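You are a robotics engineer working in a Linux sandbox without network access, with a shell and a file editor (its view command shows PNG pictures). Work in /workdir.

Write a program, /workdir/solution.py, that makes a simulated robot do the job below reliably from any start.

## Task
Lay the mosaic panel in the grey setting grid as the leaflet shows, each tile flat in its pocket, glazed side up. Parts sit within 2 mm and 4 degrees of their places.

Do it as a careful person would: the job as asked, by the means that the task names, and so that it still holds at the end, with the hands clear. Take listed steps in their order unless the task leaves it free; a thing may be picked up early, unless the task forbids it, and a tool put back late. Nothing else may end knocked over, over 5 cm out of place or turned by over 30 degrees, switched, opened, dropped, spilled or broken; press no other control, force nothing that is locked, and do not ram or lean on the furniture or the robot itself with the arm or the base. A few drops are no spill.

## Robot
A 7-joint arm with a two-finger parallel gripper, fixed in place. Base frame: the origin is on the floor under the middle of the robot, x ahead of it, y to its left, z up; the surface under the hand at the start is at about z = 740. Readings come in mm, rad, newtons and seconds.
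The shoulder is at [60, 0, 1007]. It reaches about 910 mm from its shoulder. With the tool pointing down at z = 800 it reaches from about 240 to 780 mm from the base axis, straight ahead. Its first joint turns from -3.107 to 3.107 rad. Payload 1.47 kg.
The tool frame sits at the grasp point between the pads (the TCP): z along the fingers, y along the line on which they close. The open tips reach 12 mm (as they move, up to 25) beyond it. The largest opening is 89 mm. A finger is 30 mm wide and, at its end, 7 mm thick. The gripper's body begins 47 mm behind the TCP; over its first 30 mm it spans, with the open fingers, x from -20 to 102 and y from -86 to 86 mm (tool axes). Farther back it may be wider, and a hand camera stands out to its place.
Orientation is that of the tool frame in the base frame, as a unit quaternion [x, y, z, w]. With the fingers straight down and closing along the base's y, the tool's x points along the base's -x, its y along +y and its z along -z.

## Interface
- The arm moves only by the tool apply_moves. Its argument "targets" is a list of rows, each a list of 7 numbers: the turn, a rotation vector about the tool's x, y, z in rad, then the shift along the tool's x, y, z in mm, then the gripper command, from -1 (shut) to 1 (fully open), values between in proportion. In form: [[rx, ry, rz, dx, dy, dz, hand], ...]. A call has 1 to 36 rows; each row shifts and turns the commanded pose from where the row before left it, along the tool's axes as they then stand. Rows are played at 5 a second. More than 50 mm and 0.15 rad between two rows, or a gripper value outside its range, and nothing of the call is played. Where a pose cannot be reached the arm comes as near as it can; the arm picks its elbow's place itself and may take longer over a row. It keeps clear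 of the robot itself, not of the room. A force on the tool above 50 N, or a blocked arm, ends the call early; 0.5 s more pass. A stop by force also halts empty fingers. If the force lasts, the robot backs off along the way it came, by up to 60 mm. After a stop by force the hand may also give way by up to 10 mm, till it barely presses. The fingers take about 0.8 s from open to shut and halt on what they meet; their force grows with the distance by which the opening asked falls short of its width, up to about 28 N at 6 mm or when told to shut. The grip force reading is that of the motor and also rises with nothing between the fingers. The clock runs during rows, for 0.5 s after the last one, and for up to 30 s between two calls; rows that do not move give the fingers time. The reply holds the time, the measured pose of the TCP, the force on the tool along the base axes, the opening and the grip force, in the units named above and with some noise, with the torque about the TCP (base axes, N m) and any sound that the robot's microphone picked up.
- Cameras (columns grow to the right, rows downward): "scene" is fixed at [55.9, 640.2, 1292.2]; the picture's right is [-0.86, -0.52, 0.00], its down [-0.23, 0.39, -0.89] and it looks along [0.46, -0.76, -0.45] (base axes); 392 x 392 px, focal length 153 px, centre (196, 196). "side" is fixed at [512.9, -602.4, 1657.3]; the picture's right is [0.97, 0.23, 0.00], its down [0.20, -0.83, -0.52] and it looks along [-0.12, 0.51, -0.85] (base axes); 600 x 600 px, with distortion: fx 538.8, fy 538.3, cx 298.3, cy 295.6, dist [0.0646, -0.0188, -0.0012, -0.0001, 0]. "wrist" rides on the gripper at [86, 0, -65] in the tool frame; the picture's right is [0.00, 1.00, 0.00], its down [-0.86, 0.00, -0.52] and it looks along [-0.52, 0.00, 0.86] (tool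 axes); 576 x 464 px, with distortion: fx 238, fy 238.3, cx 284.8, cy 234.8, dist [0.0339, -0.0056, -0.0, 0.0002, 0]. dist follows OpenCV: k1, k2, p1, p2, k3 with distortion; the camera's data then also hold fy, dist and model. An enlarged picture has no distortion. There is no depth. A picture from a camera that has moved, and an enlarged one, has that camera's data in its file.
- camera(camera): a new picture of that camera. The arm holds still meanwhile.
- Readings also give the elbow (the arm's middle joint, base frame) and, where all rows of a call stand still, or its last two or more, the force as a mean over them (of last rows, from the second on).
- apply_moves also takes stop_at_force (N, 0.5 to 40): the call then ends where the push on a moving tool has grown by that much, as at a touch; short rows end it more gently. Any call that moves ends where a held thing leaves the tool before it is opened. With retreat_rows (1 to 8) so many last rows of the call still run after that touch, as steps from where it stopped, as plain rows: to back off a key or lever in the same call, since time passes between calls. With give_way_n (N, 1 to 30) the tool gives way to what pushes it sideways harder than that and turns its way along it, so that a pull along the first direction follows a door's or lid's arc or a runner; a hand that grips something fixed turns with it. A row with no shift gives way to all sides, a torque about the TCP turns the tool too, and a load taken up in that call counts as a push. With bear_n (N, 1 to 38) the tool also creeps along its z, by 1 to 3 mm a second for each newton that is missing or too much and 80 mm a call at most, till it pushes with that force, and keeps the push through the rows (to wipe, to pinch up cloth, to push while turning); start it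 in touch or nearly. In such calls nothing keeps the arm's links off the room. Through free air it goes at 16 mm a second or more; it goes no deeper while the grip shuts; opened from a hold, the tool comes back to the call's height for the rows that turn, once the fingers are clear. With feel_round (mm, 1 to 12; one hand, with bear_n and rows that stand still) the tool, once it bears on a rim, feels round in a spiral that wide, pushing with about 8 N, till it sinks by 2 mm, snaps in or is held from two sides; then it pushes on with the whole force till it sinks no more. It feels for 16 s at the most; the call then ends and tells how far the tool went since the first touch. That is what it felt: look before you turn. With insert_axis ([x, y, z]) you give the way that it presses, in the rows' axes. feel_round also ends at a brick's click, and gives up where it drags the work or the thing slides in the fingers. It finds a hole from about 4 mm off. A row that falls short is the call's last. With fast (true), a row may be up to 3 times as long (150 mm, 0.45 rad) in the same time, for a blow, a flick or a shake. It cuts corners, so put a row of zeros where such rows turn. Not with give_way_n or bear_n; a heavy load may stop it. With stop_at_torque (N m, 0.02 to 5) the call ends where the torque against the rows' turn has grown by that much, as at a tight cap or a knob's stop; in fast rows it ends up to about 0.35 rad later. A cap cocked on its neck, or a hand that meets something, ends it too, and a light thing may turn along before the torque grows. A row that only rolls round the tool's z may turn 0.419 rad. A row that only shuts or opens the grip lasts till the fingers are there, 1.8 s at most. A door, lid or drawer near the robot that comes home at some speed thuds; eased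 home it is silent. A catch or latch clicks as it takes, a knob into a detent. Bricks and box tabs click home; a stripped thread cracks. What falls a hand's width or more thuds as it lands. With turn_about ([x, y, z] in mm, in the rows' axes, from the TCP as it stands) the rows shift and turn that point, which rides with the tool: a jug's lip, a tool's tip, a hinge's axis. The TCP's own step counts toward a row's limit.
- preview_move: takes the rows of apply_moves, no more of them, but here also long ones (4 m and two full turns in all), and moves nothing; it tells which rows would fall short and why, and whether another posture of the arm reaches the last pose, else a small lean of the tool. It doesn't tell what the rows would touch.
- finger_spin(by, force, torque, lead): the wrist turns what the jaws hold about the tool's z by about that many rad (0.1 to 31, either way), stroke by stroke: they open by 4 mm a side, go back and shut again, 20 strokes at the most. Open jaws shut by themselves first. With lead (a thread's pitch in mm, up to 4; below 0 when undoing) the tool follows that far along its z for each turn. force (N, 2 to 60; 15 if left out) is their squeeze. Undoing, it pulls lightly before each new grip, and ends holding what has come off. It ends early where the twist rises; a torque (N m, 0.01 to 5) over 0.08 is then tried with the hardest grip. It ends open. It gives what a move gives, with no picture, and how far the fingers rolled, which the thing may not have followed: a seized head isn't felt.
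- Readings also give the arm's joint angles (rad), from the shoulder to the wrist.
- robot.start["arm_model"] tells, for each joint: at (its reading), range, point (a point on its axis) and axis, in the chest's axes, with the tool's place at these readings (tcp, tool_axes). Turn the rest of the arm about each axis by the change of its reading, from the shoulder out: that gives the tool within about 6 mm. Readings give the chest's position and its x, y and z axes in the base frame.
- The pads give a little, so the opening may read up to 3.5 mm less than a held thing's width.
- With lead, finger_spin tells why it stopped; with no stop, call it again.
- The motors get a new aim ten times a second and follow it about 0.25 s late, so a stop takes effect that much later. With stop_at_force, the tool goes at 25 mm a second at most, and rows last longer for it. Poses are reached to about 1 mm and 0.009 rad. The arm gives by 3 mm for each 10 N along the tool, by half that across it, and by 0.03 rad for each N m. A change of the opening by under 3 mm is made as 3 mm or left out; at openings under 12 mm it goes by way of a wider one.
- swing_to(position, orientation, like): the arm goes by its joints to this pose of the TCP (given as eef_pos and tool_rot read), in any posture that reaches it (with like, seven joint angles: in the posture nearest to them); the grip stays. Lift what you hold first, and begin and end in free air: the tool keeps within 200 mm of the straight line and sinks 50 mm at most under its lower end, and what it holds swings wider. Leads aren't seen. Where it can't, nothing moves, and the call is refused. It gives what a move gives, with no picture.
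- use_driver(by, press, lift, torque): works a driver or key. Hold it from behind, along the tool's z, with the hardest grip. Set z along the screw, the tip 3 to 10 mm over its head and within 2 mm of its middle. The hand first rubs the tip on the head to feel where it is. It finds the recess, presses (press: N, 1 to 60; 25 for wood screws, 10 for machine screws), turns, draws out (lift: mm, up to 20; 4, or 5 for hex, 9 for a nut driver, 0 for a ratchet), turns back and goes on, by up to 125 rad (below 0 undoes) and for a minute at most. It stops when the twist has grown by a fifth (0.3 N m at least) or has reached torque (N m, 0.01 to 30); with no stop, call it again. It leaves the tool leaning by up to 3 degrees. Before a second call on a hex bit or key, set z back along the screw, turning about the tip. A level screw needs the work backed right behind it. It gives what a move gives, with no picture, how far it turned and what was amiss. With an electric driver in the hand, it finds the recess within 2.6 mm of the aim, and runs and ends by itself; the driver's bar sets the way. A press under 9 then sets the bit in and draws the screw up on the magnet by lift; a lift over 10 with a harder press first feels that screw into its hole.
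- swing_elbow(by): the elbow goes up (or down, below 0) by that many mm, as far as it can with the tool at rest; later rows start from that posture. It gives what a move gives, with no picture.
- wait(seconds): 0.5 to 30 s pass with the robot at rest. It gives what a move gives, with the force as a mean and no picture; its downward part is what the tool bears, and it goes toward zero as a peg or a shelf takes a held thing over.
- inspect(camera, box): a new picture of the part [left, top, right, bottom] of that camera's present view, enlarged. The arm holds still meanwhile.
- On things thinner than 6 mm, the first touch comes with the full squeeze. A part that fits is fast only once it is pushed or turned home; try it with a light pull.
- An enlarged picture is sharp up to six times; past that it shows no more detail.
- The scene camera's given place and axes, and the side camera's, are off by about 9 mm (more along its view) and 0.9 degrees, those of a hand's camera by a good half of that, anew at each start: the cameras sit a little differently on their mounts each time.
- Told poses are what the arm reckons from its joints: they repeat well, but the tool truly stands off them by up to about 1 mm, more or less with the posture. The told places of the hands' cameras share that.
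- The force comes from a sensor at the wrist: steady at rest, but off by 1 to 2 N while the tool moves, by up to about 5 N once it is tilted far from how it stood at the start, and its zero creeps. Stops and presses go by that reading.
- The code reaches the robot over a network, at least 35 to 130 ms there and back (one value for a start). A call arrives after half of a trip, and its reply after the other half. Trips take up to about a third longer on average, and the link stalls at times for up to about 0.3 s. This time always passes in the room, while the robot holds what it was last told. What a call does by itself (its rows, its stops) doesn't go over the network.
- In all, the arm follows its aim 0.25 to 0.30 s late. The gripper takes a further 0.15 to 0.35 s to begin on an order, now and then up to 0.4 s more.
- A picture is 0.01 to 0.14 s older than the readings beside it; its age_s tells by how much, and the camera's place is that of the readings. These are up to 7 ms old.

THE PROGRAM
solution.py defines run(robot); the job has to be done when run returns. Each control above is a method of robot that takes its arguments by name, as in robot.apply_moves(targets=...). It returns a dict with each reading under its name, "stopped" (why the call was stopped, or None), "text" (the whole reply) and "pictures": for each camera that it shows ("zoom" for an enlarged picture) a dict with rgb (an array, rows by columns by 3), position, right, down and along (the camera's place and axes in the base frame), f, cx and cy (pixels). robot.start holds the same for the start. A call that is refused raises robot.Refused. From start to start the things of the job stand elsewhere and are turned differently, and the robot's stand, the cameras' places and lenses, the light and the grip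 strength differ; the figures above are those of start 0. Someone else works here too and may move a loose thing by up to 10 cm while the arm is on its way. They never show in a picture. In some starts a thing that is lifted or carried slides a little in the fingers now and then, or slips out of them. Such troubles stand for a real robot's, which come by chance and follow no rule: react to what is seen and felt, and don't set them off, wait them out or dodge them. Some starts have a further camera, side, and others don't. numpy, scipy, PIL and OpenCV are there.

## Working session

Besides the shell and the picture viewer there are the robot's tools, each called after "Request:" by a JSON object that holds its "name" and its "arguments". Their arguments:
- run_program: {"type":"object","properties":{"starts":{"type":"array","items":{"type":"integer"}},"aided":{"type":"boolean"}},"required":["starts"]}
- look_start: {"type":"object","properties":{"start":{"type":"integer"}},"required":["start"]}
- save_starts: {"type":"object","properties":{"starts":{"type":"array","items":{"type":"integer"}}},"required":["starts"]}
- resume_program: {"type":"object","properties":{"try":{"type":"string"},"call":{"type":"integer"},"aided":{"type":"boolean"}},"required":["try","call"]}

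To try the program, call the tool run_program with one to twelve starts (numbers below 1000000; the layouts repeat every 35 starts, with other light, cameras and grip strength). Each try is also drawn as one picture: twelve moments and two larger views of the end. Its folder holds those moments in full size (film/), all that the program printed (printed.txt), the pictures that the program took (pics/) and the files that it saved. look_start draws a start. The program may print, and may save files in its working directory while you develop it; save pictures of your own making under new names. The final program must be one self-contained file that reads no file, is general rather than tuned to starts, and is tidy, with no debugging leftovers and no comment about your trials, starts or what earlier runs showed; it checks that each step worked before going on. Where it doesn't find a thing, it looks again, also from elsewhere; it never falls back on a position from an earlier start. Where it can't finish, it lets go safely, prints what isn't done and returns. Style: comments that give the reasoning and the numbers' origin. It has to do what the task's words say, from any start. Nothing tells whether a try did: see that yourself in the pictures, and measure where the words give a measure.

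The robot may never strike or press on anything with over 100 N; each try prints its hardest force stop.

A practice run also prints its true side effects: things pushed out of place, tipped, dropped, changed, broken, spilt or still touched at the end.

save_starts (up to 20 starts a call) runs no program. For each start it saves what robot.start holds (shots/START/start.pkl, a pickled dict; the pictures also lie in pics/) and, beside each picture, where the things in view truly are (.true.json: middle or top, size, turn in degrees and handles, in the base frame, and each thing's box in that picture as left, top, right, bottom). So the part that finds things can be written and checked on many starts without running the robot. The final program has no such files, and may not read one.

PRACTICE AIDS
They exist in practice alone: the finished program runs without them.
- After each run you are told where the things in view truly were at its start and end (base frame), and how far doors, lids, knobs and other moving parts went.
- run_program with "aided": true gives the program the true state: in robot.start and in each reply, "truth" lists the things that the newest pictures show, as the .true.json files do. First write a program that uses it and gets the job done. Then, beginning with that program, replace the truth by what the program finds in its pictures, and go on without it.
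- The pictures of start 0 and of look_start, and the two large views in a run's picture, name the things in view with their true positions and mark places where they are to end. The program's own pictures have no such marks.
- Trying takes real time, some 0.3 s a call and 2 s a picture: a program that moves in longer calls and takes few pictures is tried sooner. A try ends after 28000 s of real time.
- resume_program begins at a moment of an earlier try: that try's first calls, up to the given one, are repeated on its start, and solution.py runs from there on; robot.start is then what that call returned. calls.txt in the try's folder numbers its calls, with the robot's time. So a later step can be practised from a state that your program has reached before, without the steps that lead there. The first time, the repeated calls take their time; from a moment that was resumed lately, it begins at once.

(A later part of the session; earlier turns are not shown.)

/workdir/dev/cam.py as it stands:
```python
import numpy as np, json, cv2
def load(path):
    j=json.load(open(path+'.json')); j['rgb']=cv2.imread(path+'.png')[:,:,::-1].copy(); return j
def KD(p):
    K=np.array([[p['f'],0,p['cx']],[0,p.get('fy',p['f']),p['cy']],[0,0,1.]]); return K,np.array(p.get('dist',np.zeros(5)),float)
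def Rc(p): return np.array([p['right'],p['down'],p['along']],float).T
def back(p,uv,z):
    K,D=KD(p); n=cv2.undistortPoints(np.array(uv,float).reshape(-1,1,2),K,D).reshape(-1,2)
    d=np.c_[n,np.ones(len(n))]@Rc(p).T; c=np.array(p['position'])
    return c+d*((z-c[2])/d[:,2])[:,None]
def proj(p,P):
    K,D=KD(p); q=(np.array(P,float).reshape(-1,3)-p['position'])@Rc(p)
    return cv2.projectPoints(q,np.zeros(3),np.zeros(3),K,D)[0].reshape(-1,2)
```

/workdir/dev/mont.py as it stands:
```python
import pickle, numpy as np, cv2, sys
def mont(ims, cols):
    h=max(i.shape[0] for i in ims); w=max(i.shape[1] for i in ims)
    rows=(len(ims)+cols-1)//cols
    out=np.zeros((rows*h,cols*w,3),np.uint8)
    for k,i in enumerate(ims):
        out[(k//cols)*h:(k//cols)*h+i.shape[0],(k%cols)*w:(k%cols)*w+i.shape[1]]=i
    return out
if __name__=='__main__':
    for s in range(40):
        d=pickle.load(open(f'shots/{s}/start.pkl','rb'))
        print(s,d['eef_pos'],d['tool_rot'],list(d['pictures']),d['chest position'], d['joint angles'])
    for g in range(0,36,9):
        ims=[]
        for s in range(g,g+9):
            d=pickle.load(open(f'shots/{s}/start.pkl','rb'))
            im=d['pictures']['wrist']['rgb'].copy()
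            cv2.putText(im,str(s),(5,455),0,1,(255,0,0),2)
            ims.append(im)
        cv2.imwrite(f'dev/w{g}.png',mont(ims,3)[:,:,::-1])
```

```bash
cd /workdir && for s in 0 3 11 23 27 31; do echo "== $s"; grep -E "STOP|NOT-ARR|CANNOT|TRAVEL-FAILED|STRAY|nudge|recover|END|> slide|< slide|< pick = None|< place = False|< seat = False" runs/011_start$s/log.txt | grep -v "F \[0.00 0.00 0.00\]" | cut -c1-230 | head -50; done
```

```text
== 0
 142.0 #131   > nudge the grey 49 x 23 tile at column 4, row 2 T(grey 49x23 504.1 26.1 758.9 y-1.575 t0.055)
 147.6 #135     . at P(504.7 26.3 788.0 y-1.576 l0.003) err [0.65 0.21 5.72] w 0.00 F [-0.10 0.10 0.60] elb 1280 q7 1.58 NOT-ARRIVED STOP stopped in row 15: the force on the tool changed by as much as was asked; the commanded pose
 150.4 #138   < nudge = None
 212.0 #194   > nudge the blue 49 x 49 tile at column 9, row 2 T(blue 49x49 491.8 -104.9 757.2 y-1.572 t0.015)
 217.8 #198     . at P(492.9 -104.9 788.0 y-0.000 l-0.002) err [1.07 -0.03 7.42] w 0.00 F [0.10 0.10 0.80] elb 1280 q7 -0.29 NOT-ARRIVED STOP stopped in row 13: the force on the tool changed by as much as was asked; the commanded 
 220.8 #201   < nudge = None
 296.7 #269   > nudge the grey 49 x 23 tile at column 3, row 4 T(grey 49x23 437.6 64.0 756.3 y-0.009 t0.019)
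 301.9 #273     . at P(438.0 63.7 788.0 y-0.008 l0.002) err [0.39 -0.30 8.26] w 0.00 F [-0.10 0.30 0.80] elb 1296 q7 0.19 NOT-ARRIVED STOP stopped in row 13: the force on the tool changed by as much as was asked; the commanded pos
 304.7 #276   < nudge = None
 350.9 #316  < pick = None
 353.4 #322  < pick = None
 455.6 #417 END real 942 s
== 3
 182.5 #155   . at P(300.9 -0.9 829.9 y-0.493 l0.004) err [23.93 -4.20 -0.10] w 35.30 F [-0.40 0.60 0.10] elb 1269 q7 0.23 NOT-ARRIVED STOP stopped in row 18: the arm was blocked (arm near the robot's body); the commanded pose is 
 182.5 #155   TRAVEL-FAILED P(277.0 3.3 830.0 y5.477 l0.000)
 182.5 #155  < pick = None
 201.5 #171   > nudge the grey 49 x 23 tile at column 8, row 2 T(grey 49x23 438.9 -64.5 755.9 y0.002 t0.017)
 206.9 #175     . at P(439.0 -64.5 788.2 y0.008 l0.000) err [0.14 -0.00 8.93] w 0.00 F [0.00 1.20 0.70] elb 1296 q7 -0.16 NOT-ARRIVED STOP stopped in row 12: the force on the tool changed by as much as was asked; the commanded pos
 209.9 #178   < nudge = None
 209.9 #179   > nudge the grey 49 x 23 tile at column 8, row 2 T(grey 49x23 442.3 -65.1 758.7 y0.005 t0.007)
 215.8 #183     . at P(443.0 -65.1 788.2 y0.008 l0.000) err [0.70 -0.03 6.13] w 0.00 F [0.00 1.10 0.30] elb 1295 q7 -0.16 NOT-ARRIVED STOP stopped in row 15: the force on the tool changed by as much as was asked; the commanded pos
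 218.7 #186   < nudge = None
 218.7 #187   > nudge the grey 49 x 23 tile at column 8, row 2 T(grey 49x23 438.8 -64.4 755.9 y0.004 t0.010)
 224.1 #191     . at P(439.3 -64.6 788.1 y0.006 l0.002) err [0.52 -0.19 8.83] w 0.00 F [-0.10 0.70 0.40] elb 1296 q7 -0.16 NOT-ARRIVED STOP stopped in row 13: the force on the tool changed by as much as was asked; the commanded po
 227.1 #194   < nudge = None
 227.1 #195  < seat = False
 227.1 #195  > recover the grey 49 x 23 tile at column 8, row 2
 231.0 #199   STRAY V38 T(grey 49x23 440.1 -65.4 759.4 y0.012 t0.027)
 231.0 #199   > nudge the grey 49 x 23 tile at column 8, row 2 T(grey 49x23 440.1 -65.4 759.4 y0.012 t0.027)
 240.7 #203     . at P(440.5 -64.8 788.3 y0.010 l-0.002) err [0.36 0.65 5.54] w 0.00 F [0.00 0.60 0.50] elb 1295 q7 -0.17 NOT-ARRIVED STOP stopped in row 16: the force on the tool changed by as much as was asked; the commanded pos
 243.6 #206   < nudge = None
 243.6 #207    > nudge the grey 49 x 23 tile at column 8, row 2 T(grey 49x23 440.0 -64.4 756.1 y0.004 t0.031)
 249.0 #211      . at P(439.8 -64.2 788.2 y0.002 l-0.002) err [-0.22 0.15 8.67] w 0.00 F [-0.40 0.60 0.60] elb 1295 q7 -0.16 NOT-ARRIVED STOP stopped in row 13: the force on the tool changed by as much as was asked; the commanded 
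 252.0 #214    < nudge = None
 252.0 #215  < recover = None
 262.5 #223  < pick = None
 361.4 #302   > nudge the grey 49 x 23 tile at column 3, row 4 T(grey 49x23 386.3 65.3 756.4 y-0.008 t0.023)
 366.8 #306     . at P(386.5 65.6 788.2 y-0.006 l-0.002) err [0.22 0.34 8.43] w 0.00 F [0.20 0.90 0.50] elb 1303 q7 0.23 NOT-ARRIVED STOP stopped in row 13: the force on the tool changed by as much as was asked; the commanded pose
 369.7 #309   < nudge = None
 389.1 #327   > nudge the blue 49 x 23 tile at column 4, row 5 T(blue 49x23 376.0 22.9 755.5 y-1.581 t0.028)
 393.9 #331     . at P(376.6 23.0 791.1 y-1.588 l-0.000) err [0.59 0.06 12.21] w 0.00 F [0.00 1.00 0.10] elb 1304 q7 1.68 NOT-ARRIVED STOP stopped in row 10: the force on the tool changed by as much as was asked; the commanded pos
 396.9 #334   < nudge = None
 475.4 #402   > nudge the green 101 x 23 tile at column 1, row 6 T(green 101x23 349.3 77.1 759.4 y-1.565 t0.008)
 481.3 #406     . at P(349.5 76.9 788.1 y-1.559 l-0.001) err [0.18 -0.16 5.28] w 0.00 F [-0.20 1.20 0.00] elb 1304 q7 1.89 NOT-ARRIVED STOP stopped in row 15: the force on the tool changed by as much as was asked; the commanded po
 484.3 #409   < nudge = None
 549.8 #455 END real 1114 s
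== 11
 128.5 #114  < pick = None
 226.1 #200   > nudge the blue 49 x 49 tile at column 9, row 2 T(blue 49x49 439.3 -204.2 755.8 y-1.572 t0.009)
 231.0 #204     . at P(439.9 -204.4 788.4 y-0.004 l0.002) err [0.56 -0.21 9.25] w 0.00 F [0.60 0.10 0.50] elb 1283 q7 -0.63 NOT-ARRIVED STOP stopped in row 12: the force on the tool changed by as much as was asked; the commanded p
 233.9 #207   < nudge = None
 275.8 #243  > slide T(blue 49x49 653.1 -474.8 746.0 y2.706 t0.000)
 284.3 #248    . at P(659.7 -480.4 779.1 y-0.675 l0.249) err [-0.02 -0.31 6.75] w 0.00 F [0.10 0.40 0.90] elb 1068 q7 -0.14 NOT-ARRIVED STOP stopped in row 16: the force on the tool changed by as much as was asked; the commanded p
 289.2 #250   . at P(623.2 -419.9 825.0 y-0.677 l0.257) err [-0.20 0.80 -5.00] w 0.00 F [0.20 0.00 0.20] elb 1173 q7 -0.16 NOT-ARRIVED 
 289.2 #250  < slide = True
 347.3 #303  > slide T(grey 49x23 729.7 -319.9 746.0 y2.225 t0.000)
 347.3 #303  < slide = False
 347.3 #303  > slide T(grey 49x23 729.7 -319.9 746.0 y2.225 t0.000)
 347.3 #303  < slide = False
 347.3 #303  > slide T(grey 49x23 729.7 -319.9 746.0 y2.225 t0.000)
 347.3 #303  < slide = False
 347.3 #303  > slide T(grey 49x23 729.7 -319.9 746.0 y2.225 t0.000)
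 347.3 #303  < slide = False
 347.3 #303  > slide T(grey 49x23 729.7 -319.9 746.0 y2.225 t0.000)
 347.3 #303  < slide = False
 347.3 #303  > slide T(grey 49x23 729.7 -319.9 746.0 y2.225 t0.000)
 347.3 #303  < slide = False
 347.3 #303  > slide T(grey 49x23 729.7 -319.9 746.0 y2.225 t0.000)
 347.3 #303  < slide = False
 347.3 #303  > slide T(grey 49x23 729.7 -319.9 746.0 y2.225 t0.000)
 347.3 #303  < slide = False
 347.3 #303  > slide T(grey 49x23 729.7 -319.9 746.0 y2.225 t0.000)
 347.3 #303  < slide = False
 347.3 #303  > slide T(grey 49x23 729.7 -319.9 746.0 y2.225 t0.000)
 347.3 #303  < slide = False
 347.3 #303  > slide T(grey 49x23 729.7 -319.9 746.0 y2.225 t0.000)
 347.3 #303  < slide = False
 347.3 #303  > slide T(grey 49x23 729.7 -319.9 746.0 y2.225 t0.000)
 347.3 #303  < slide = False
 347.3 #303 END real 772 s
== 23
  60.6 #51   > nudge the green 101 x 23 tile at column 1, row 1 T(green 101x23 527.9 -24.2 760.3 y-1.577 t0.019)
  67.7 #55     . at P(528.6 -23.6 787.0 y-1.578 l0.003) err [0.75 0.57 3.28] w 0.00 F [-0.60 0.50 0.40] elb 1268 q7 1.33 NOT-ARRIVED STOP stopped in row 17: the force on the tool changed by as much as was asked; the commanded pose
  71.0 #58   < nudge = None
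 133.7 #110   > nudge the yellow 49 x 23 tile at column 1, row 2 T(yellow 49x23 485.4 15.7 759.7 y0.029 t0.002)
 139.4 #114     . at P(485.5 15.4 791.1 y0.030 l-0.002) err [0.12 -0.27 8.04] w 0.00 F [-0.20 0.30 1.10] elb 1286 q7 0.09 NOT-ARRIVED STOP stopped in row 13: the force on the tool changed by as much as was asked; the commanded pos
 142.6 #117   < nudge = None
 218.1 #181  < pick = None
 241.0 #198   > nudge the grey 49 x 23 tile at column 8, row 2 T(grey 49x23 488.6 -165.3 756.0 y-0.003 t0.028)
 246.9 #202     . at P(489.0 -165.2 786.9 y-0.006 l0.002) err [0.35 0.07 7.48] w 0.00 F [-0.10 0.60 0.40] elb 1275 q7 -0.34 NOT-ARRIVED STOP stopped in row 14: the force on the tool changed by as much as was asked; the commanded p
 250.1 #205   < nudge = None
 250.1 #206   > nudge the grey 49 x 23 tile at column 8, row 2 T(grey 49x23 490.9 -166.1 759.0 y-0.005 t0.001)
 256.5 #210     . at P(491.0 -166.2 786.9 y-0.002 l-0.000) err [0.08 -0.13 4.51] w 0.00 F [-0.40 0.60 0.00] elb 1275 q7 -0.35 NOT-ARRIVED STOP stopped in row 17: the force on the tool changed by as much as was asked; the commanded
 259.7 #213   < nudge = None
 359.7 #296  > slide T(blue 49x23 819.7 120.0 746.0 y0.531 t0.000)
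 371.3 #301    . at P(818.9 120.3 778.5 y-0.642 l0.598) err [0.32 -0.56 4.89] w 0.00 F [-0.40 0.90 1.00] elb 1097 q7 1.44 NOT-ARRIVED STOP stopped in row 18: the force on the tool changed by as much as was asked; the commanded pos
 376.0 #303  < slide = True
 451.6 #361  > slide T(yellow 49x23 605.3 -516.4 746.0 y1.098 t0.000)
 460.4 #366    . at P(611.5 -522.4 776.9 y-0.756 l0.248) err [0.01 -0.14 4.55] w 0.00 F [-0.40 0.90 1.10] elb 1085 q7 0.12 NOT-ARRIVED STOP stopped in row 17: the force on the tool changed by as much as was asked; the commanded po
 464.4 #368  < slide = True
 488.2 #387   > nudge the yellow 49 x 23 tile at column 10, row 4 T(yellow 49x23 437.2 -217.4 758.2 y-0.012 t0.048)
 497.2 #391     . at P(437.5 -217.4 787.1 y-0.008 l0.000) err [0.33 0.04 5.51] w 0.00 F [-0.60 0.50 0.50] elb 1282 q7 -0.42 NOT-ARRIVED STOP stopped in row 15: the force on the tool changed by as much as was asked; the commanded p
 500.4 #394   < nudge = None
 537.8 #427  > slide T(green 101x23 466.8 -587.5 746.0 y1.042 t0.000)
 551.8 #437    . at P(471.2 -594.6 777.2 y-0.966 l0.247) err [-0.48 -0.07 4.85] w 0.00 F [-0.60 1.10 0.70] elb 1137 q7 0.11 NOT-ARRIVED STOP stopped in row 18: the force on the tool changed by as much as was asked; the commanded p
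 554.8 #439   . at P(471.9 -562.0 824.7 y-0.967 l0.254) err [-0.30 1.80 -5.30] w 0.00 F [-0.40 0.90 -0.10] elb 1183 q7 0.14 NOT-ARRIVED 
 554.8 #439  < slide = True
 584.5 #460 END real 1213 s
== 27
 146.1 #131   > nudge the grey 49 x 23 tile at column 4, row 2 T(grey 49x23 442.5 341.5 758.6 y-0.790 t0.040)
 151.8 #135     . at P(442.4 341.8 788.2 y-0.788 l0.001) err [-0.08 0.28 6.22] w 0.00 F [-0.20 -0.30 0.60] elb 1255 q7 1.49 NOT-ARRIVED STOP stopped in row 15: the force on the tool changed by as much as was asked; the commanded p
 154.7 #138   < nudge = None
 232.9 #208  > slide T(yellow 49x49 825.5 161.7 746.0 y2.324 t0.000)
 247.6 #218    . at P(824.0 161.6 780.5 y0.204 l0.596) err [-0.16 0.23 6.89] w 0.00 F [-0.60 -0.20 0.80] elb 1112 q7 0.37 NOT-ARRIVED STOP stopped in row 15: the force on the tool changed by as much as was asked; the commanded pos
 253.2 #220   . at P(729.7 160.8 825.9 y0.210 l0.607) err [-0.10 0.20 -4.10] w 0.00 F [-0.30 -0.10 0.00] elb 1208 q7 0.53 NOT-ARRIVED 
 253.2 #220  < slide = True
 304.4 #267   > nudge the grey 49 x 23 tile at column 3, row 4 T(grey 49x23 368.6 320.8 756.5 y0.783 t0.011)
 309.6 #271     . at P(368.4 320.4 788.1 y0.777 l-0.001) err [-0.16 -0.39 8.15] w 0.00 F [0.20 0.00 0.50] elb 1280 q7 -0.06 NOT-ARRIVED STOP stopped in row 12: the force on the tool changed by as much as was asked; the commanded p
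 312.5 #274   < nudge = None
 312.5 #275   > nudge the grey 49 x 23 tile at column 3, row 4 T(grey 49x23 368.7 321.1 756.4 y0.780 t0.010)
 317.8 #279     . at P(369.2 321.7 788.3 y0.775 l0.004) err [0.48 0.59 8.52] w 0.00 F [-0.10 -0.10 0.00] elb 1280 q7 -0.05 NOT-ARRIVED STOP stopped in row 12: the force on the tool changed by as much as was asked; the commanded po
 320.7 #282   < nudge = None
 335.0 #298  > slide T(grey 49x23 802.2 227.3 746.0 y1.305 t0.000)
 345.2 #303    . at P(801.5 227.2 780.3 y0.300 l0.602) err [0.66 0.30 6.69] w 0.00 F [-0.10 -0.40 0.20] elb 1102 q7 -0.60 NOT-ARRIVED STOP stopped in row 17: the force on the tool changed by as much as was asked; the commanded pos
 349.8 #305   . at P(715.4 205.5 825.3 y0.291 l0.593) err [-1.40 -0.60 -4.70] w 0.00 F [-0.50 -0.10 0.20] elb 1196 q7 -0.74 NOT-ARRIVED 
 349.8 #305  < slide = True
 369.7 #322   > nudge the grey 49 x 23 tile at column 6, row 5 T(grey 49x23 426.1 246.5 760.1 y-0.786 t0.006)
 375.6 #326     . at P(426.5 246.4 788.2 y-0.789 l-0.002) err [0.37 -0.11 4.68] w 0.00 F [-0.60 -0.10 0.50] elb 1274 q7 1.10 NOT-ARRIVED STOP stopped in row 16: the force on the tool changed by as much as was asked; the commanded 
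 378.5 #329   < nudge = None
 450.7 #394  > slide T(green 101x23 448.6 666.5 746.0 y0.811 t0.000)
 450.7 #394  < slide = False
 450.7 #394  > slide T(green 101x23 448.6 666.5 746.0 y0.811 t0.000)
 450.7 #394  < slide = False
 450.7 #394  > slide T(green 101x23 448.6 666.5 746.0 y0.811 t0.000)
 450.7 #394  < slide = False
 450.7 #394  > slide T(green 101x23 448.6 666.5 746.0 y0.811 t0.000)
 450.7 #394  < slide = False
 450.7 #394  > slide T(green 101x23 448.6 666.5 746.0 y0.811 t0.000)
 450.7 #394  < slide = False
 450.7 #394  > slide T(green 101x23 448.6 666.5 746.0 y0.811 t0.000)
 450.7 #394  < slide = False
 450.7 #394  > slide T(green 101x23 448.6 666.5 746.0 y0.811 t0.000)
 450.7 #394  < slide = False
 450.7 #394  > slide T(green 101x23 448.6 666.5 746.0 y0.811 t0.000)
 450.7 #394  < slide = False
 450.7 #394  > slide T(green 101x23 448.6 666.5 746.0 y0.811 t0.000)
 450.7 #394  < slide = False
 450.7 #394  > slide T(green 101x23 448.6 666.5 746.0 y0.811 t0.000)
 450.7 #394  < slide = False
 450.7 #394  > slide T(green 101x23 448.6 666.5 746.0 y0.811 t0.000)
 450.7 #394  < slide = False
 450.7 #394  > slide T(green 101x23 448.6 666.5 746.0 y0.811 t0.000)
 450.7 #394  < slide = False
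 450.7 #394 END real 953 s
== 31
 107.0 #97   > nudge the yellow 49 x 23 tile at column 1, row 2 T(yellow 49x23 441.5 18.5 759.4 y-0.014 t0.015)
 112.6 #101     . at P(441.6 18.4 788.5 y-0.020 l0.002) err [0.08 -0.09 5.74] w 0.00 F [-0.20 -0.30 0.60] elb 1296 q7 0.08 NOT-ARRIVED STOP stopped in row 15: the force on the tool changed by as much as was asked; the commanded po
 115.9 #104   < nudge = None
 149.0 #139   > nudge the grey 49 x 23 tile at column 4, row 2 T(grey 49x23 453.7 -74.8 759.6 y-1.570 t0.008)
 155.1 #143     . at P(453.7 -75.2 788.3 y-1.568 l0.001) err [0.00 -0.39 5.35] w 0.00 F [-0.30 0.10 0.60] elb 1292 q7 1.36 NOT-ARRIVED STOP stopped in row 16: the force on the tool changed by as much as was asked; the commanded po
 158.0 #146   < nudge = None
 218.1 #198   > nudge the blue 49 x 49 tile at column 9, row 2 T(blue 49x49 440.7 -203.5 756.3 y-1.580 t0.022)
 224.0 #202     . at P(440.9 -203.7 788.4 y-0.010 l0.004) err [0.21 -0.18 8.71] w 0.00 F [0.40 -0.10 0.70] elb 1282 q7 -0.66 NOT-ARRIVED STOP stopped in row 13: the force on the tool changed by as much as was asked; the commanded 
 227.1 #205   < nudge = None
 266.8 #240  > slide T(blue 49x49 523.5 -574.1 746.0 y1.595 t0.000)
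 276.2 #245    . at P(529.1 -581.3 779.3 y-0.897 l0.251) err [0.26 -0.60 6.95] w 0.00 F [-0.20 0.30 0.60] elb 1109 q7 -0.08 NOT-ARRIVED STOP stopped in row 16: the force on the tool changed by as much as was asked; the commanded p
 280.4 #247   . at P(504.3 -539.4 825.7 y-0.886 l0.252) err [-0.70 0.50 -4.30] w 0.00 F [-0.10 0.20 0.30] elb 1181 q7 -0.09 NOT-ARRIVED 
 280.4 #247  < slide = True
 315.4 #279   > nudge the grey 49 x 23 tile at column 3, row 4 T(grey 49x23 387.8 -33.8 756.0 y-0.011 t0.043)
 320.8 #283     . at P(387.9 -33.9 788.4 y-0.008 l0.002) err [0.10 -0.08 9.04] w 0.00 F [-0.50 -0.20 0.70] elb 1303 q7 -0.11 NOT-ARRIVED STOP stopped in row 11: the force on the tool changed by as much as was asked; the commanded 
 323.6 #286   < nudge = None
 323.6 #287   > nudge the grey 49 x 23 tile at column 3, row 4 T(grey 49x23 388.4 -33.8 756.6 y-0.017 t0.043)
 328.9 #291     . at P(388.7 -34.2 788.3 y-0.020 l-0.006) err [0.31 -0.40 8.25] w 0.00 F [-0.40 -0.20 0.40] elb 1303 q7 -0.09 NOT-ARRIVED STOP stopped in row 12: the force on the tool changed by as much as was asked; the commanded
 331.8 #294   < nudge = None
 349.5 #312   > nudge the blue 49 x 23 tile at column 4, row 5 T(blue 49x23 376.4 -72.7 758.7 y-1.555 t0.045)
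 354.5 #316     . at P(376.7 -72.2 791.5 y-1.551 l0.003) err [0.30 0.47 9.43] w 0.00 F [-0.20 -0.20 0.50] elb 1304 q7 1.28 NOT-ARRIVED STOP stopped in row 12: the force on the tool changed by as much as was asked; the commanded po
 357.4 #319   < nudge = None
 396.1 #354   > nudge the white 49 x 49 tile at column 8, row 4 T(white 49x49 389.9 -176.9 758.8 y-1.575 t0.008)
 402.1 #358     . at P(390.4 -176.8 788.4 y-0.002 l0.002) err [0.54 0.05 6.23] w 0.00 F [-0.60 -0.10 0.90] elb 1297 q7 -0.44 NOT-ARRIVED STOP stopped in row 14: the force on the tool changed by as much as was asked; the commanded 
 405.0 #361   < nudge = None
 405.0 #362  > slide T(yellow 49x23 636.4 -501.4 745.9 y1.309 t0.000)
 413.0 #367    . at P(642.2 -507.2 779.4 y-0.716 l0.247) err [-0.61 -0.22 7.05] w 0.00 F [-0.70 0.30 1.10] elb 1059 q7 0.09 NOT-ARRIVED STOP stopped in row 14: the force on the tool changed by as much as was asked; the commanded p
 417.1 #369  < slide = True
 435.5 #387   > nudge the yellow 49 x 23 tile at column 10, row 4 T(yellow 49x23 389.8 -216.3 758.5 y-0.011 t0.007)
 441.1 #391     . at P(390.1 -216.8 788.4 y3.132 l0.000) err [0.32 -0.48 6.47] w 0.00 F [-0.40 -0.10 0.70] elb 1293 q7 2.54 NOT-ARRIVED STOP stopped in row 14: the force on the tool changed by as much as was asked; the commanded p
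 444.0 #394   < nudge = None
 465.2 #413   > nudge the green 101 x 23 tile at column 1, row 6 T(green 101x23 349.8 -22.9 759.5 y-1.581 t0.009)
 471.0 #417     . at P(350.3 -22.6 788.4 y-1.582 l-0.001) err [0.45 0.25 5.54] w 0.00 F [-0.10 -0.20 0.90] elb 1304 q7 1.50 NOT-ARRIVED STOP stopped in row 16: the force on the tool changed by as much as was asked; the commanded p
 473.9 #420   < nudge = None
 523.3 #460 END real 1122 s
```

```bash
cd /workdir && grep -n -A42 "> place the blue 49 x 23 tile at column 4, row 5" runs/011_start31/log.txt | cut -c1-200; echo; grep -n -A32 "> place the blue 49 x 23 tile at column 4, row 5" runs/011_start3/log.txt | cut -c1-200
```

```text
495: 339.3 #302  > place the blue 49 x 23 tile at column 4, row 5 T(blue 49x23 0.3 -0.0 22.7 y0.000 t0.000)
496- 342.1 #304   . at P(377.3 -72.0 805.6 y-1.582 l0.001) err [1.08 0.56 -0.40] w 22.80 F [-0.30 0.00 0.10] elb 1304 q7 1.30  
497- 343.5 #305   . at P(376.9 -72.4 790.1 y-1.576 l0.001) err [0.68 0.16 -0.06] w 22.80 F [-0.30 -0.20 0.10] elb 1304 q7 1.31  
498- 343.5 #306   picture V58
499- 343.5 #306   fit (V58) T(blue 49x23 376.4 -72.7 767.4 y-1.577 t0.002) share 0.99 d [-0.06 -0.52 -0.02] r [0.01 -0.00 -0.02]
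500- 343.5 #306   fit (V58) T(blue 49x23 376.5 -71.7 766.3 y-1.577 t0.012) share 0.99 d [-1.02 -0.43 -1.06] r [0.01 1.38 -0.01]
501- 343.5 #306   refit 10 [-0.43 -0.58 -0.09] yaw 0.5
502- 344.8 #307   . at P(377.0 -73.2 790.5 y-1.576 l0.001) err [0.73 0.01 0.43] w 22.80 F [-0.40 0.10 -0.20] elb 1304 q7 1.31  
503- 346.0 #308   . at P(376.3 -73.4 790.7 y-1.576 l0.001) err [0.03 -0.19 0.63] w 22.80 F [-0.20 0.10 0.10] elb 1304 q7 1.31  
504- 347.4 #309   . at P(376.3 -73.4 790.4 y-1.576 l0.001) err [0.02 -0.09 0.02] w 24.40 F [-0.20 -0.20 0.30] elb 1304 q7 1.31  
505- 348.7 #310   . at P(376.3 -73.4 790.4 y-1.576 l0.001) err [0.01 -0.05 0.01] w 28.40 F [-0.50 0.00 0.30] elb 1304 q7 1.31  
506- 349.5 #311   . at P(375.8 -73.2 824.6 y-1.576 l0.003) err [-0.50 0.20 -0.40] w 28.40 F [-0.20 0.10 0.20] elb 1304 q7 1.28  
507- 349.5 #311  < place = True
508- 349.5 #311  > seat the blue 49 x 23 tile at column 4, row 5
509- 349.5 #312   picture V59
510- 349.5 #312    fit (V59) T(blue 49x23 376.4 -72.7 758.7 y-1.555 t0.045) share 1.00 d [-0.18 0.18 0.67] r [3.47 2.83 2.53]
511- 349.5 #312   < inspect the blue 49 x 23 tile at column 4, row 5 (V59) = (T(blue 49x23 376.4 -72.7 758.7 y-1.555 t0.045), False)
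512- 349.5 #312   > nudge the blue 49 x 23 tile at column 4, row 5 T(blue 49x23 376.4 -72.7 758.7 y-1.555 t0.045)
513- 350.4 #314    . at P(376.2 -73.3 824.9 y-1.559 l-0.006) err [-0.20 -0.63 -0.10] w 28.40 F [-0.50 -0.20 0.20] elb 1304 q7 1.25  
514- 350.4 #314    > rub P(376.4 -72.7 789.1 y-1.555 l0.000) P(375.7 -73.4 789.1 y-1.580 l0.000)
515- 351.6 #315     . at P(376.1 -72.1 802.8 y-1.551 l0.001) err [-0.30 0.57 -0.27] w 0.00 F [-0.30 0.10 0.50] elb 1304 q7 1.27  
516- 354.5 #316     . at P(376.7 -72.2 791.5 y-1.551 l0.003) err [0.30 0.47 9.43] w 0.00 F [-0.20 -0.20 0.50] elb 1304 q7 1.28 NOT-ARRIVED STOP stopped in row 12: the force on the tool changed by as m
517- 355.3 #317     . at P(376.7 -73.3 791.4 y-1.582 l-0.007) err [1.02 0.07 -0.10] w 0.00 F [-0.30 1.50 4.50] elb 1304 q7 1.29  
518- 355.3 #317    < rub = True
519- 356.1 #318    . at P(375.7 -73.2 803.0 y-1.582 l-0.007) err [-1.00 0.10 -2.00] w 0.00 F [-0.30 0.30 0.40] elb 1304 q7 1.28  
520- 357.4 #319    . at P(375.1 -73.0 823.8 y-1.582 l-0.007) err [-0.60 0.20 -1.20] w 38.00 F [-0.30 -0.20 0.30] elb 1304 q7 1.27  
521- 357.4 #319   < nudge = None
522- 357.4 #320   picture V60
523- 357.4 #320    fit (V60) T(blue 49x23 376.4 -72.8 757.7 y-1.586 t0.018) share 0.88 d [-0.04 0.20 -0.33] r [0.74 1.61 -0.55]
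524- 357.4 #320   < inspect the blue 49 x 23 tile at column 4, row 5 (V60) = (T(blue 49x23 376.4 -72.8 757.7 y-1.586 t0.018), True)
525- 357.4 #320  < seat = True
526- 357.4 #320 < lay = None
527- 357.4 #320 > lay the grey 49 x 23 tile at column 6, row 5
528- 357.4 #320  > pick T(grey 49x23 358.9 -596.3 746.0 y0.253 t0.000) G(P(358.9 -596.3 768.4 y0.253 l0.000) 49/23 open 35)
529- 361.3 #322   . at P(356.6 -596.4 829.4 y0.251 l0.000) err [-2.27 -0.10 -0.60] w 34.80 F [-0.40 -0.20 0.00] elb 1167 q7 -1.37  
530- 361.3 #323   picture V61
531- 361.3 #323   tiles V61 1 (T(white 49x23 360.9 -595.6 745.9 y0.262 t0.000))
532- 362.6 #324   . at P(360.2 -596.1 788.1 y0.259 l0.000) err [-0.65 -0.49 0.86] w 34.80 F [-0.20 -0.10 0.30] elb 1151 q7 -1.38  
533- 364.0 #325   . at P(360.5 -595.7 767.9 y0.259 l0.000) err [-0.35 -0.09 -0.34] w 34.80 F [-0.40 -0.10 0.40] elb 1144 q7 -1.38  
534- 365.4 #326   . at P(360.5 -595.7 768.1 y0.259 l-0.002) err [-0.18 -0.05 0.03] w 23.20 F [-0.40 -0.10 0.70] elb 1144 q7 -1.38  
535- 366.6 #327   . at P(360.2 -595.5 805.6 y0.259 l-0.002) err [-0.30 0.20 -0.40] w 23.20 F [-0.30 0.10 -0.40] elb 1158 q7 -1.38  
536- 366.6 #327  < pick = T(grey 49x23 0.4 0.0 22.2 y0.000 t0.000)
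537- 366.6 #327  > place the grey 49 x 23 tile at column 6, row 5 T(grey 49x23 0.4 0.0 22.2 y0.000 t0.000)

525: 377.9 #317  > place the blue 49 x 23 tile at column 4, row 5 T(blue 49x23 -0.3 0.0 22.6 y0.000 t0.000)
526- 381.2 #319   . at P(375.4 25.4 806.3 y-1.571 l0.001) err [-0.15 -0.59 0.30] w 23.10 F [-0.20 1.20 -0.50] elb 1305 q7 1.67  
527- 382.6 #320   . at P(375.4 26.7 790.1 y-1.568 l0.001) err [-0.15 0.71 -0.06] w 23.10 F [0.00 1.00 -0.20] elb 1304 q7 1.67  
528- 382.6 #321   picture V59
529- 382.6 #321   fit (V59) T(blue 49x23 375.1 27.1 767.5 y-1.568 t0.002) share 0.98 d [-0.11 -0.31 -0.01] r [0.01 0.05 0.04]
530- 382.6 #321   fit (V59) T(blue 49x23 375.1 27.9 766.6 y-1.568 t0.017) share 0.98 d [-0.90 -0.30 -0.85] r [0.01 1.84 0.04]
531- 382.6 #321   refit 10 [0.02 -0.05 -0.20] yaw -0.2
532- 384.0 #322   . at P(376.3 25.3 789.8 y-1.568 l0.001) err [0.40 -0.54 -0.16] w 23.10 F [-0.20 1.10 -0.30] elb 1304 q7 1.67  
533- 385.2 #323   . at P(375.9 25.7 789.7 y-1.568 l0.000) err [-0.00 -0.14 -0.26] w 23.10 F [-0.40 0.90 -0.70] elb 1304 q7 1.67  
534- 386.8 #324   . at P(376.0 25.7 789.8 y-1.568 l0.000) err [0.10 -0.07 -0.03] w 24.10 F [-0.50 1.00 -0.40] elb 1304 q7 1.67  
535- 388.1 #325   . at P(376.0 25.7 789.8 y-1.568 l0.000) err [0.05 -0.03 -0.02] w 28.00 F [-0.50 1.00 -0.30] elb 1304 q7 1.67  
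536- 389.1 #326   . at P(376.0 25.6 825.3 y-1.568 l0.000) err [0.00 -0.10 0.30] w 28.00 F [0.10 0.70 -0.50] elb 1304 q7 1.69  
537- 389.1 #326  < place = True
538- 389.1 #326  > seat the blue 49 x 23 tile at column 4, row 5
539- 389.1 #327   picture V60
540- 389.1 #327    fit (V60) T(blue 49x23 376.0 22.9 755.5 y-1.581 t0.028) share 0.84 d [3.38 0.45 -2.51] r [-1.76 2.14 -1.26]
541- 389.1 #327   < inspect the blue 49 x 23 tile at column 4, row 5 (V60) = (T(blue 49x23 376.0 22.9 755.5 y-1.581 t0.028), False)
542- 389.1 #327   > nudge the blue 49 x 23 tile at column 4, row 5 T(blue 49x23 376.0 22.9 755.5 y-1.581 t0.028)
543- 390.1 #329    . at P(375.4 23.4 825.1 y-1.576 l-0.000) err [-0.61 0.46 0.10] w 28.00 F [0.00 0.90 -0.40] elb 1304 q7 1.69  
544- 390.1 #329    > rub P(376.0 22.9 785.9 y-1.581 l0.000) P(375.3 27.8 785.9 y-1.568 l0.000)
545- 391.4 #330     . at P(375.6 23.4 800.3 y-1.588 l0.000) err [-0.41 0.46 0.41] w 0.00 F [-0.30 1.10 -0.10] elb 1305 q7 1.69  
546- 393.9 #331     . at P(376.6 23.0 791.1 y-1.588 l-0.000) err [0.59 0.06 12.21] w 0.00 F [0.00 1.00 0.10] elb 1304 q7 1.68 NOT-ARRIVED STOP stopped in row 10: the force on the tool changed by as mu
547- 394.7 #332     . at P(374.7 27.9 788.8 y-1.564 l-0.000) err [-0.65 0.09 -2.30] w 0.00 F [-0.30 0.80 -0.50] elb 1304 q7 1.68  
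548- 394.7 #332    < rub = True
549- 395.6 #333    . at P(374.1 27.9 804.0 y-1.564 l0.000) err [-0.60 0.00 -1.00] w 0.00 F [-0.90 1.00 0.30] elb 1305 q7 1.68  
550- 396.9 #334    . at P(373.9 27.9 824.4 y-1.554 l0.000) err [-0.20 0.00 -0.60] w 38.10 F [-0.30 1.00 -0.60] elb 1304 q7 1.68  
551- 396.9 #334   < nudge = None
552- 396.9 #335   picture V61
553- 396.9 #335    fit (V61) T(blue 49x23 376.2 27.1 757.8 y-1.567 t0.027) share 1.00 d [-0.73 0.66 -0.21] r [-0.50 2.67 0.14]
554- 396.9 #335   < inspect the blue 49 x 23 tile at column 4, row 5 (V61) = (T(blue 49x23 376.2 27.1 757.8 y-1.567 t0.027), True)
555- 396.9 #335  < seat = True
556- 396.9 #335 < lay = None
557- 396.9 #335 > lay the grey 49 x 23 tile at column 6, row 5
```

```bash
cd /workdir && grep -n -B14 -A32 "> place the yellow 49 x 23 tile at column 1, row 2" runs/011_start23/log.txt | cut -c1-200; cat dev/ov.py dev/replay.py
```

```text
132- 114.9 #93    fit (V21) T(green 101x23 528.3 -179.7 757.9 y-1.571 t0.008) share 1.00 d [0.58 0.44 -0.11] r [-0.03 0.84 0.42]
133- 114.9 #93   < inspect the green 101 x 23 tile at column 7, row 1 (V21) = (T(green 101x23 528.3 -179.7 757.9 y-1.571 t0.008), True)
134- 114.9 #93  < seat = True
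135- 114.9 #93 < lay = None
136- 114.9 #93 > lay the yellow 49 x 23 tile at column 1, row 2
137- 114.9 #93  > pick T(yellow 49x23 554.5 -284.8 745.9 y1.631 t0.000) G(P(554.5 -284.8 768.3 y4.772 l0.000) 49/23 open 35)
138- 116.4 #95   . at P(555.2 -285.7 830.6 y-1.511 l-0.000) err [0.73 -0.90 0.60] w 35.30 F [0.10 -0.10 0.20] elb 1226 q7 0.71  
139- 116.4 #96   picture V22
140- 116.4 #96   tiles V22 2 (T(yellow 49x23 555.4 -284.6 745.9 y1.628 t0.000), T(white 49x23 617.2 -303.5 746.0 y0.229 t0.000))
141- 118.0 #97   . at P(554.9 -284.0 787.1 y-1.513 l-0.000) err [-0.54 0.62 -0.14] w 35.30 F [0.10 0.70 0.30] elb 1211 q7 0.68  
142- 119.4 #98   . at P(555.6 -284.7 768.5 y-1.513 l0.001) err [0.16 -0.08 0.26] w 35.30 F [-0.10 0.60 0.00] elb 1202 q7 0.67  
143- 120.9 #99   . at P(555.5 -284.7 768.6 y-1.513 l-0.003) err [-0.02 -0.04 0.23] w 22.70 F [0.10 0.70 -0.10] elb 1203 q7 0.66  
144- 122.2 #100   . at P(555.7 -283.8 805.8 y-1.513 l-0.003) err [0.20 0.90 -0.20] w 22.70 F [0.00 0.40 -0.50] elb 1219 q7 0.69  
145- 122.2 #100  < pick = T(yellow 49x23 -0.0 0.0 22.7 y0.000 t0.000)
146: 122.2 #100  > place the yellow 49 x 23 tile at column 1, row 2 T(yellow 49x23 -0.0 0.0 22.7 y0.000 t0.000)
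147- 123.7 #101   . at P(556.1 -284.8 805.9 y-1.513 l-0.003) err [0.50 -0.55 0.00] w 22.70 F [0.20 0.50 0.00] elb 1232 q7 0.98  
148- 126.9 #103   . at P(490.3 15.6 805.8 y-0.008 l0.000) err [0.51 -0.50 -0.20] w 22.70 F [-0.30 0.50 -0.30] elb 1289 q7 0.11  
149- 128.4 #104   . at P(490.0 16.5 790.1 y-0.008 l0.000) err [0.21 0.40 -0.06] w 22.70 F [-0.20 0.50 -0.10] elb 1285 q7 0.14  
150- 128.4 #105   picture V23
151- 128.4 #105   fit (V23) T(yellow 49x23 489.4 16.0 767.5 y-0.008 t0.002) share 1.00 d [-0.61 -0.44 0.07] r [0.01 0.01 -0.03]
152- 128.4 #105   fit (V23) T(yellow 49x23 488.9 16.1 767.0 y-0.008 t0.008) share 1.00 d [-1.12 -0.40 -0.40] r [0.01 0.74 -0.03]
153- 128.4 #105   refit 12 [0.13 0.19 0.27] yaw -0.1
154- 129.9 #106   . at P(490.7 16.7 790.1 y-0.002 l-0.006) err [0.17 -0.04 -0.33] w 22.70 F [-0.30 0.50 -0.20] elb 1284 q7 0.12  
155- 131.4 #107   . at P(490.9 16.5 791.2 y-0.002 l-0.006) err [0.28 -0.22 0.93] w 24.10 F [-0.20 0.60 0.10] elb 1284 q7 0.12  
156- 132.8 #108   . at P(490.9 16.5 791.1 y-0.002 l-0.006) err [0.14 -0.11 0.37] w 28.10 F [-0.30 0.50 -0.10] elb 1284 q7 0.12  
157- 133.7 #109   . at P(490.4 17.0 825.3 y0.000 l0.000) err [-0.50 0.50 0.30] w 28.10 F [0.30 0.50 0.10] elb 1293 q7 0.09  
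158- 133.7 #109  < place = True
159- 133.7 #109  > seat the yellow 49 x 23 tile at column 1, row 2
160- 133.7 #110   picture V24
161- 133.7 #110    fit (V24) T(yellow 49x23 485.4 15.7 759.7 y0.029 t0.002) share 0.75 d [-4.39 -0.46 1.66] r [-0.23 -0.04 3.40]
162- 133.7 #110   < inspect the yellow 49 x 23 tile at column 1, row 2 (V24) = (T(yellow 49x23 485.4 15.7 759.7 y0.029 t0.002), False)
163- 133.7 #110   > nudge the yellow 49 x 23 tile at column 1, row 2 T(yellow 49x23 485.4 15.7 759.7 y0.029 t0.002)
164- 134.9 #112    . at P(485.2 15.5 824.8 y0.030 l-0.002) err [-0.18 -0.17 -0.20] w 28.10 F [-0.20 0.60 -0.10] elb 1294 q7 0.05  
165- 134.9 #112    > rub P(485.4 15.7 790.1 y0.029 l0.000) P(491.3 16.3 790.1 y-0.005 l0.000)
166- 136.2 #113     . at P(485.0 15.4 803.5 y0.030 l-0.002) err [-0.38 -0.27 -0.56] w 0.00 F [0.00 0.60 -0.10] elb 1289 q7 0.07  
167- 139.4 #114     . at P(485.5 15.4 791.1 y0.030 l-0.002) err [0.12 -0.27 8.04] w 0.00 F [-0.20 0.30 1.10] elb 1286 q7 0.09 NOT-ARRIVED STOP stopped in row 13: the force on the tool changed by as mu
168- 140.3 #115     . at P(491.1 16.2 790.5 y-0.008 l0.000) err [-0.17 -0.05 -0.60] w 0.00 F [-0.70 -0.10 2.50] elb 1284 q7 0.13  
169- 140.3 #115    < rub = True
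170- 141.2 #116    . at P(490.8 16.2 803.9 y-0.008 l0.006) err [-0.30 0.00 -1.10] w 0.00 F [0.00 0.40 0.40] elb 1288 q7 0.10  
171- 142.6 #117    . at P(490.5 16.4 824.9 y-0.006 l0.006) err [-0.30 0.20 -0.10] w 38.20 F [-0.30 0.50 0.10] elb 1293 q7 0.08  
172- 142.6 #117   < nudge = None
173- 142.6 #118   picture V25
174- 142.6 #118    fit (V25) T(yellow 49x23 489.1 16.6 759.4 y0.023 t0.008) share 0.75 d [-0.71 0.48 1.38] r [-0.27 -0.75 2.76]
175- 142.6 #118   < inspect the yellow 49 x 23 tile at column 1, row 2 (V25) = (T(yellow 49x23 489.1 16.6 759.4 y0.023 t0.008), True)
176- 142.6 #118  < seat = True
177- 142.6 #118 < lay = None
178- 142.6 #118 > lay the white 49 x 49 tile at column 2, row 2
import sys; sys.path.insert(0,'dev')
from mont import *
import glob
# usage: ov.py rundir cols n1,n2,... [scale]
d=sys.argv[1]; cols=int(sys.argv[2]); sel=sys.argv[3]
ns=range(*map(int,sel.split(':'))) if ':' in sel else list(map(int,sel.split(',')))
ims=[cv2.imread(f) for n in ns for f in sorted(glob.glob(d+'/ov_%03d_*.jpg'%n))]
m=mont(ims,cols)
if len(sys.argv)>4: m=cv2.resize(m,None,fx=float(sys.argv[4]),fy=float(sys.argv[4]),interpolation=cv2.INTER_AREA)
cv2.imwrite('dev/a.png',m)
from lib import *
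from cam import load
from mont import mont
import re,glob
np.set_printoptions(precision=2,suppress=True,linewidth=170)
class Rec: pass
def parse(d):
    fs=[f for f in sorted(glob.glob(d+'/pics/*.png'),key=lambda f:int(f.split('/')[-1].split('_')[0])) if not f.split('/')[-1].startswith('000')]
    out={}; pose=None; held=None; mount=np.zeros(6); grid=None; pocket=None; board=None
    for l in open(d+'/log.txt'):
        m=re.search(r'\. at P\((\S+) (\S+) (\S+) y(\S+) l(\S+)\).* w (\S+)',l)
        if m: v=list(map(float,m.groups())); pose=Pose(np.array(v[:3]),v[3],v[4]); w=v[5]
        m=re.search(r'calibrate \(\[(.*)\], B\((\S+) (\S+) (\S+) y([-.\d]+)\)',l)
        if m: mount=np.array(list(map(float,m.group(1).split())))*[1,1,1,1e-3,1e-3,1e-3]; grid=grid_at(*map(float,m.groups()[1:]))
        m=re.search(r'Board\((\S+) (\S+) y([-.\d]+)\)',l)
        if m: board=Board([float(m.group(1)),float(m.group(2))],float(m.group(3)))
        m=re.search(r'> lay (.*)',l)
        if m: pocket=[p for p in POCKETS if str(p)==m.group(1).strip()][0]
        m=re.search(r'> place .* T\((\S+) (\d+)x(\d+) (\S+) (\S+) (\S+) ',l)
        if m: held=Tile(m.group(1),(float(m.group(2)),float(m.group(3))),list(map(float,m.groups()[3:])),HAND_DOWN)
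        if '< place' in l: held=None
        m=re.search(r'picture V(\d+)',l)
        if m:
            r=Rec(); r.n=int(m.group(1)); r.pose=pose; r.width=w; r.held=held; r.mount=mount; r.grid=grid; r.pocket=pocket; r.board=board
            if r.n<=len(fs): r.file=fs[r.n-1]; out[r.n]=r
    return out
def view_of(r):
    a=Arm.__new__(Arm); a.p=r.pose.p; a.R=r.pose.axes; a.width=r.width
    pic=load(r.file[:-4]); v=View(pic,r.mount,a.fingers()); v.rgb=pic['rgb']; return v
def draw(im,v,t,col=(255,0,0),all=False):
    c=np.clip(v.project(t.corners()),-3000,3000)
    for i,j in ((1,3),(3,7),(7,5),(5,1))+(((0,2),(2,6),(6,4),(4,0),(0,1),(2,3),(4,5),(6,7)) if all else ()): cv2.line(im,tuple((c[i]*16).astype(int)),tuple((c[j]*16).astype(int)),col,1,cv2.LINE_AA,4)
def label(im,s): cv2.putText(im,s,(4,16),0,.5,(255,0,255),1)
def show(ims,cols,k=1):
    m=mont(ims,cols); cv2.imwrite('dev/a.png',cv2.resize(m,None,fx=k,fy=k,interpolation=cv2.INTER_AREA)[:,:,::-1])
```

```bash
cd /workdir && cat > dev/m3.py <<'E'
import sys; sys.path.insert(0,'dev')
from mont import *
import glob
# usage: m3.py cols scale run:n,n run:n,n
cols=int(sys.argv[1]); k=float(sys.argv[2]); ims=[]
for a in sys.argv[3:]:
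    d,sel=a.split(':')
    for n in sel.split(','):
        raw=n.endswith('r'); n=int(n.rstrip('r'))
        if raw:
            fs=[f for f in sorted(glob.glob('runs/'+d+'/pics/*.png'),key=lambda f:int(f.split('/')[-1].split('_')[0])) if not f.split('/')[-1].startswith('000')]
            im=cv2.imread(fs[n-1]); cv2.putText(im,'%s V%d'%(d,n),(4,16),0,.5,(255,0,255),1); ims.append(im)
        else: ims+=[cv2.imread(f) for f in sorted(glob.glob('runs/'+d+'/ov_%03d_*.jpg'%n))]
m=mont(ims,cols)
if k!=1: m=cv2.resize(m,None,fx=k,fy=k,interpolation=cv2.INTER_AREA)
cv2.imwrite('dev/a.png',m)
E
python3 dev/m3.py 3 0.9 011_start31:58,59,60 011_start3:59,60,61 011_start23:23,24,25
```

```text
(no output)
```

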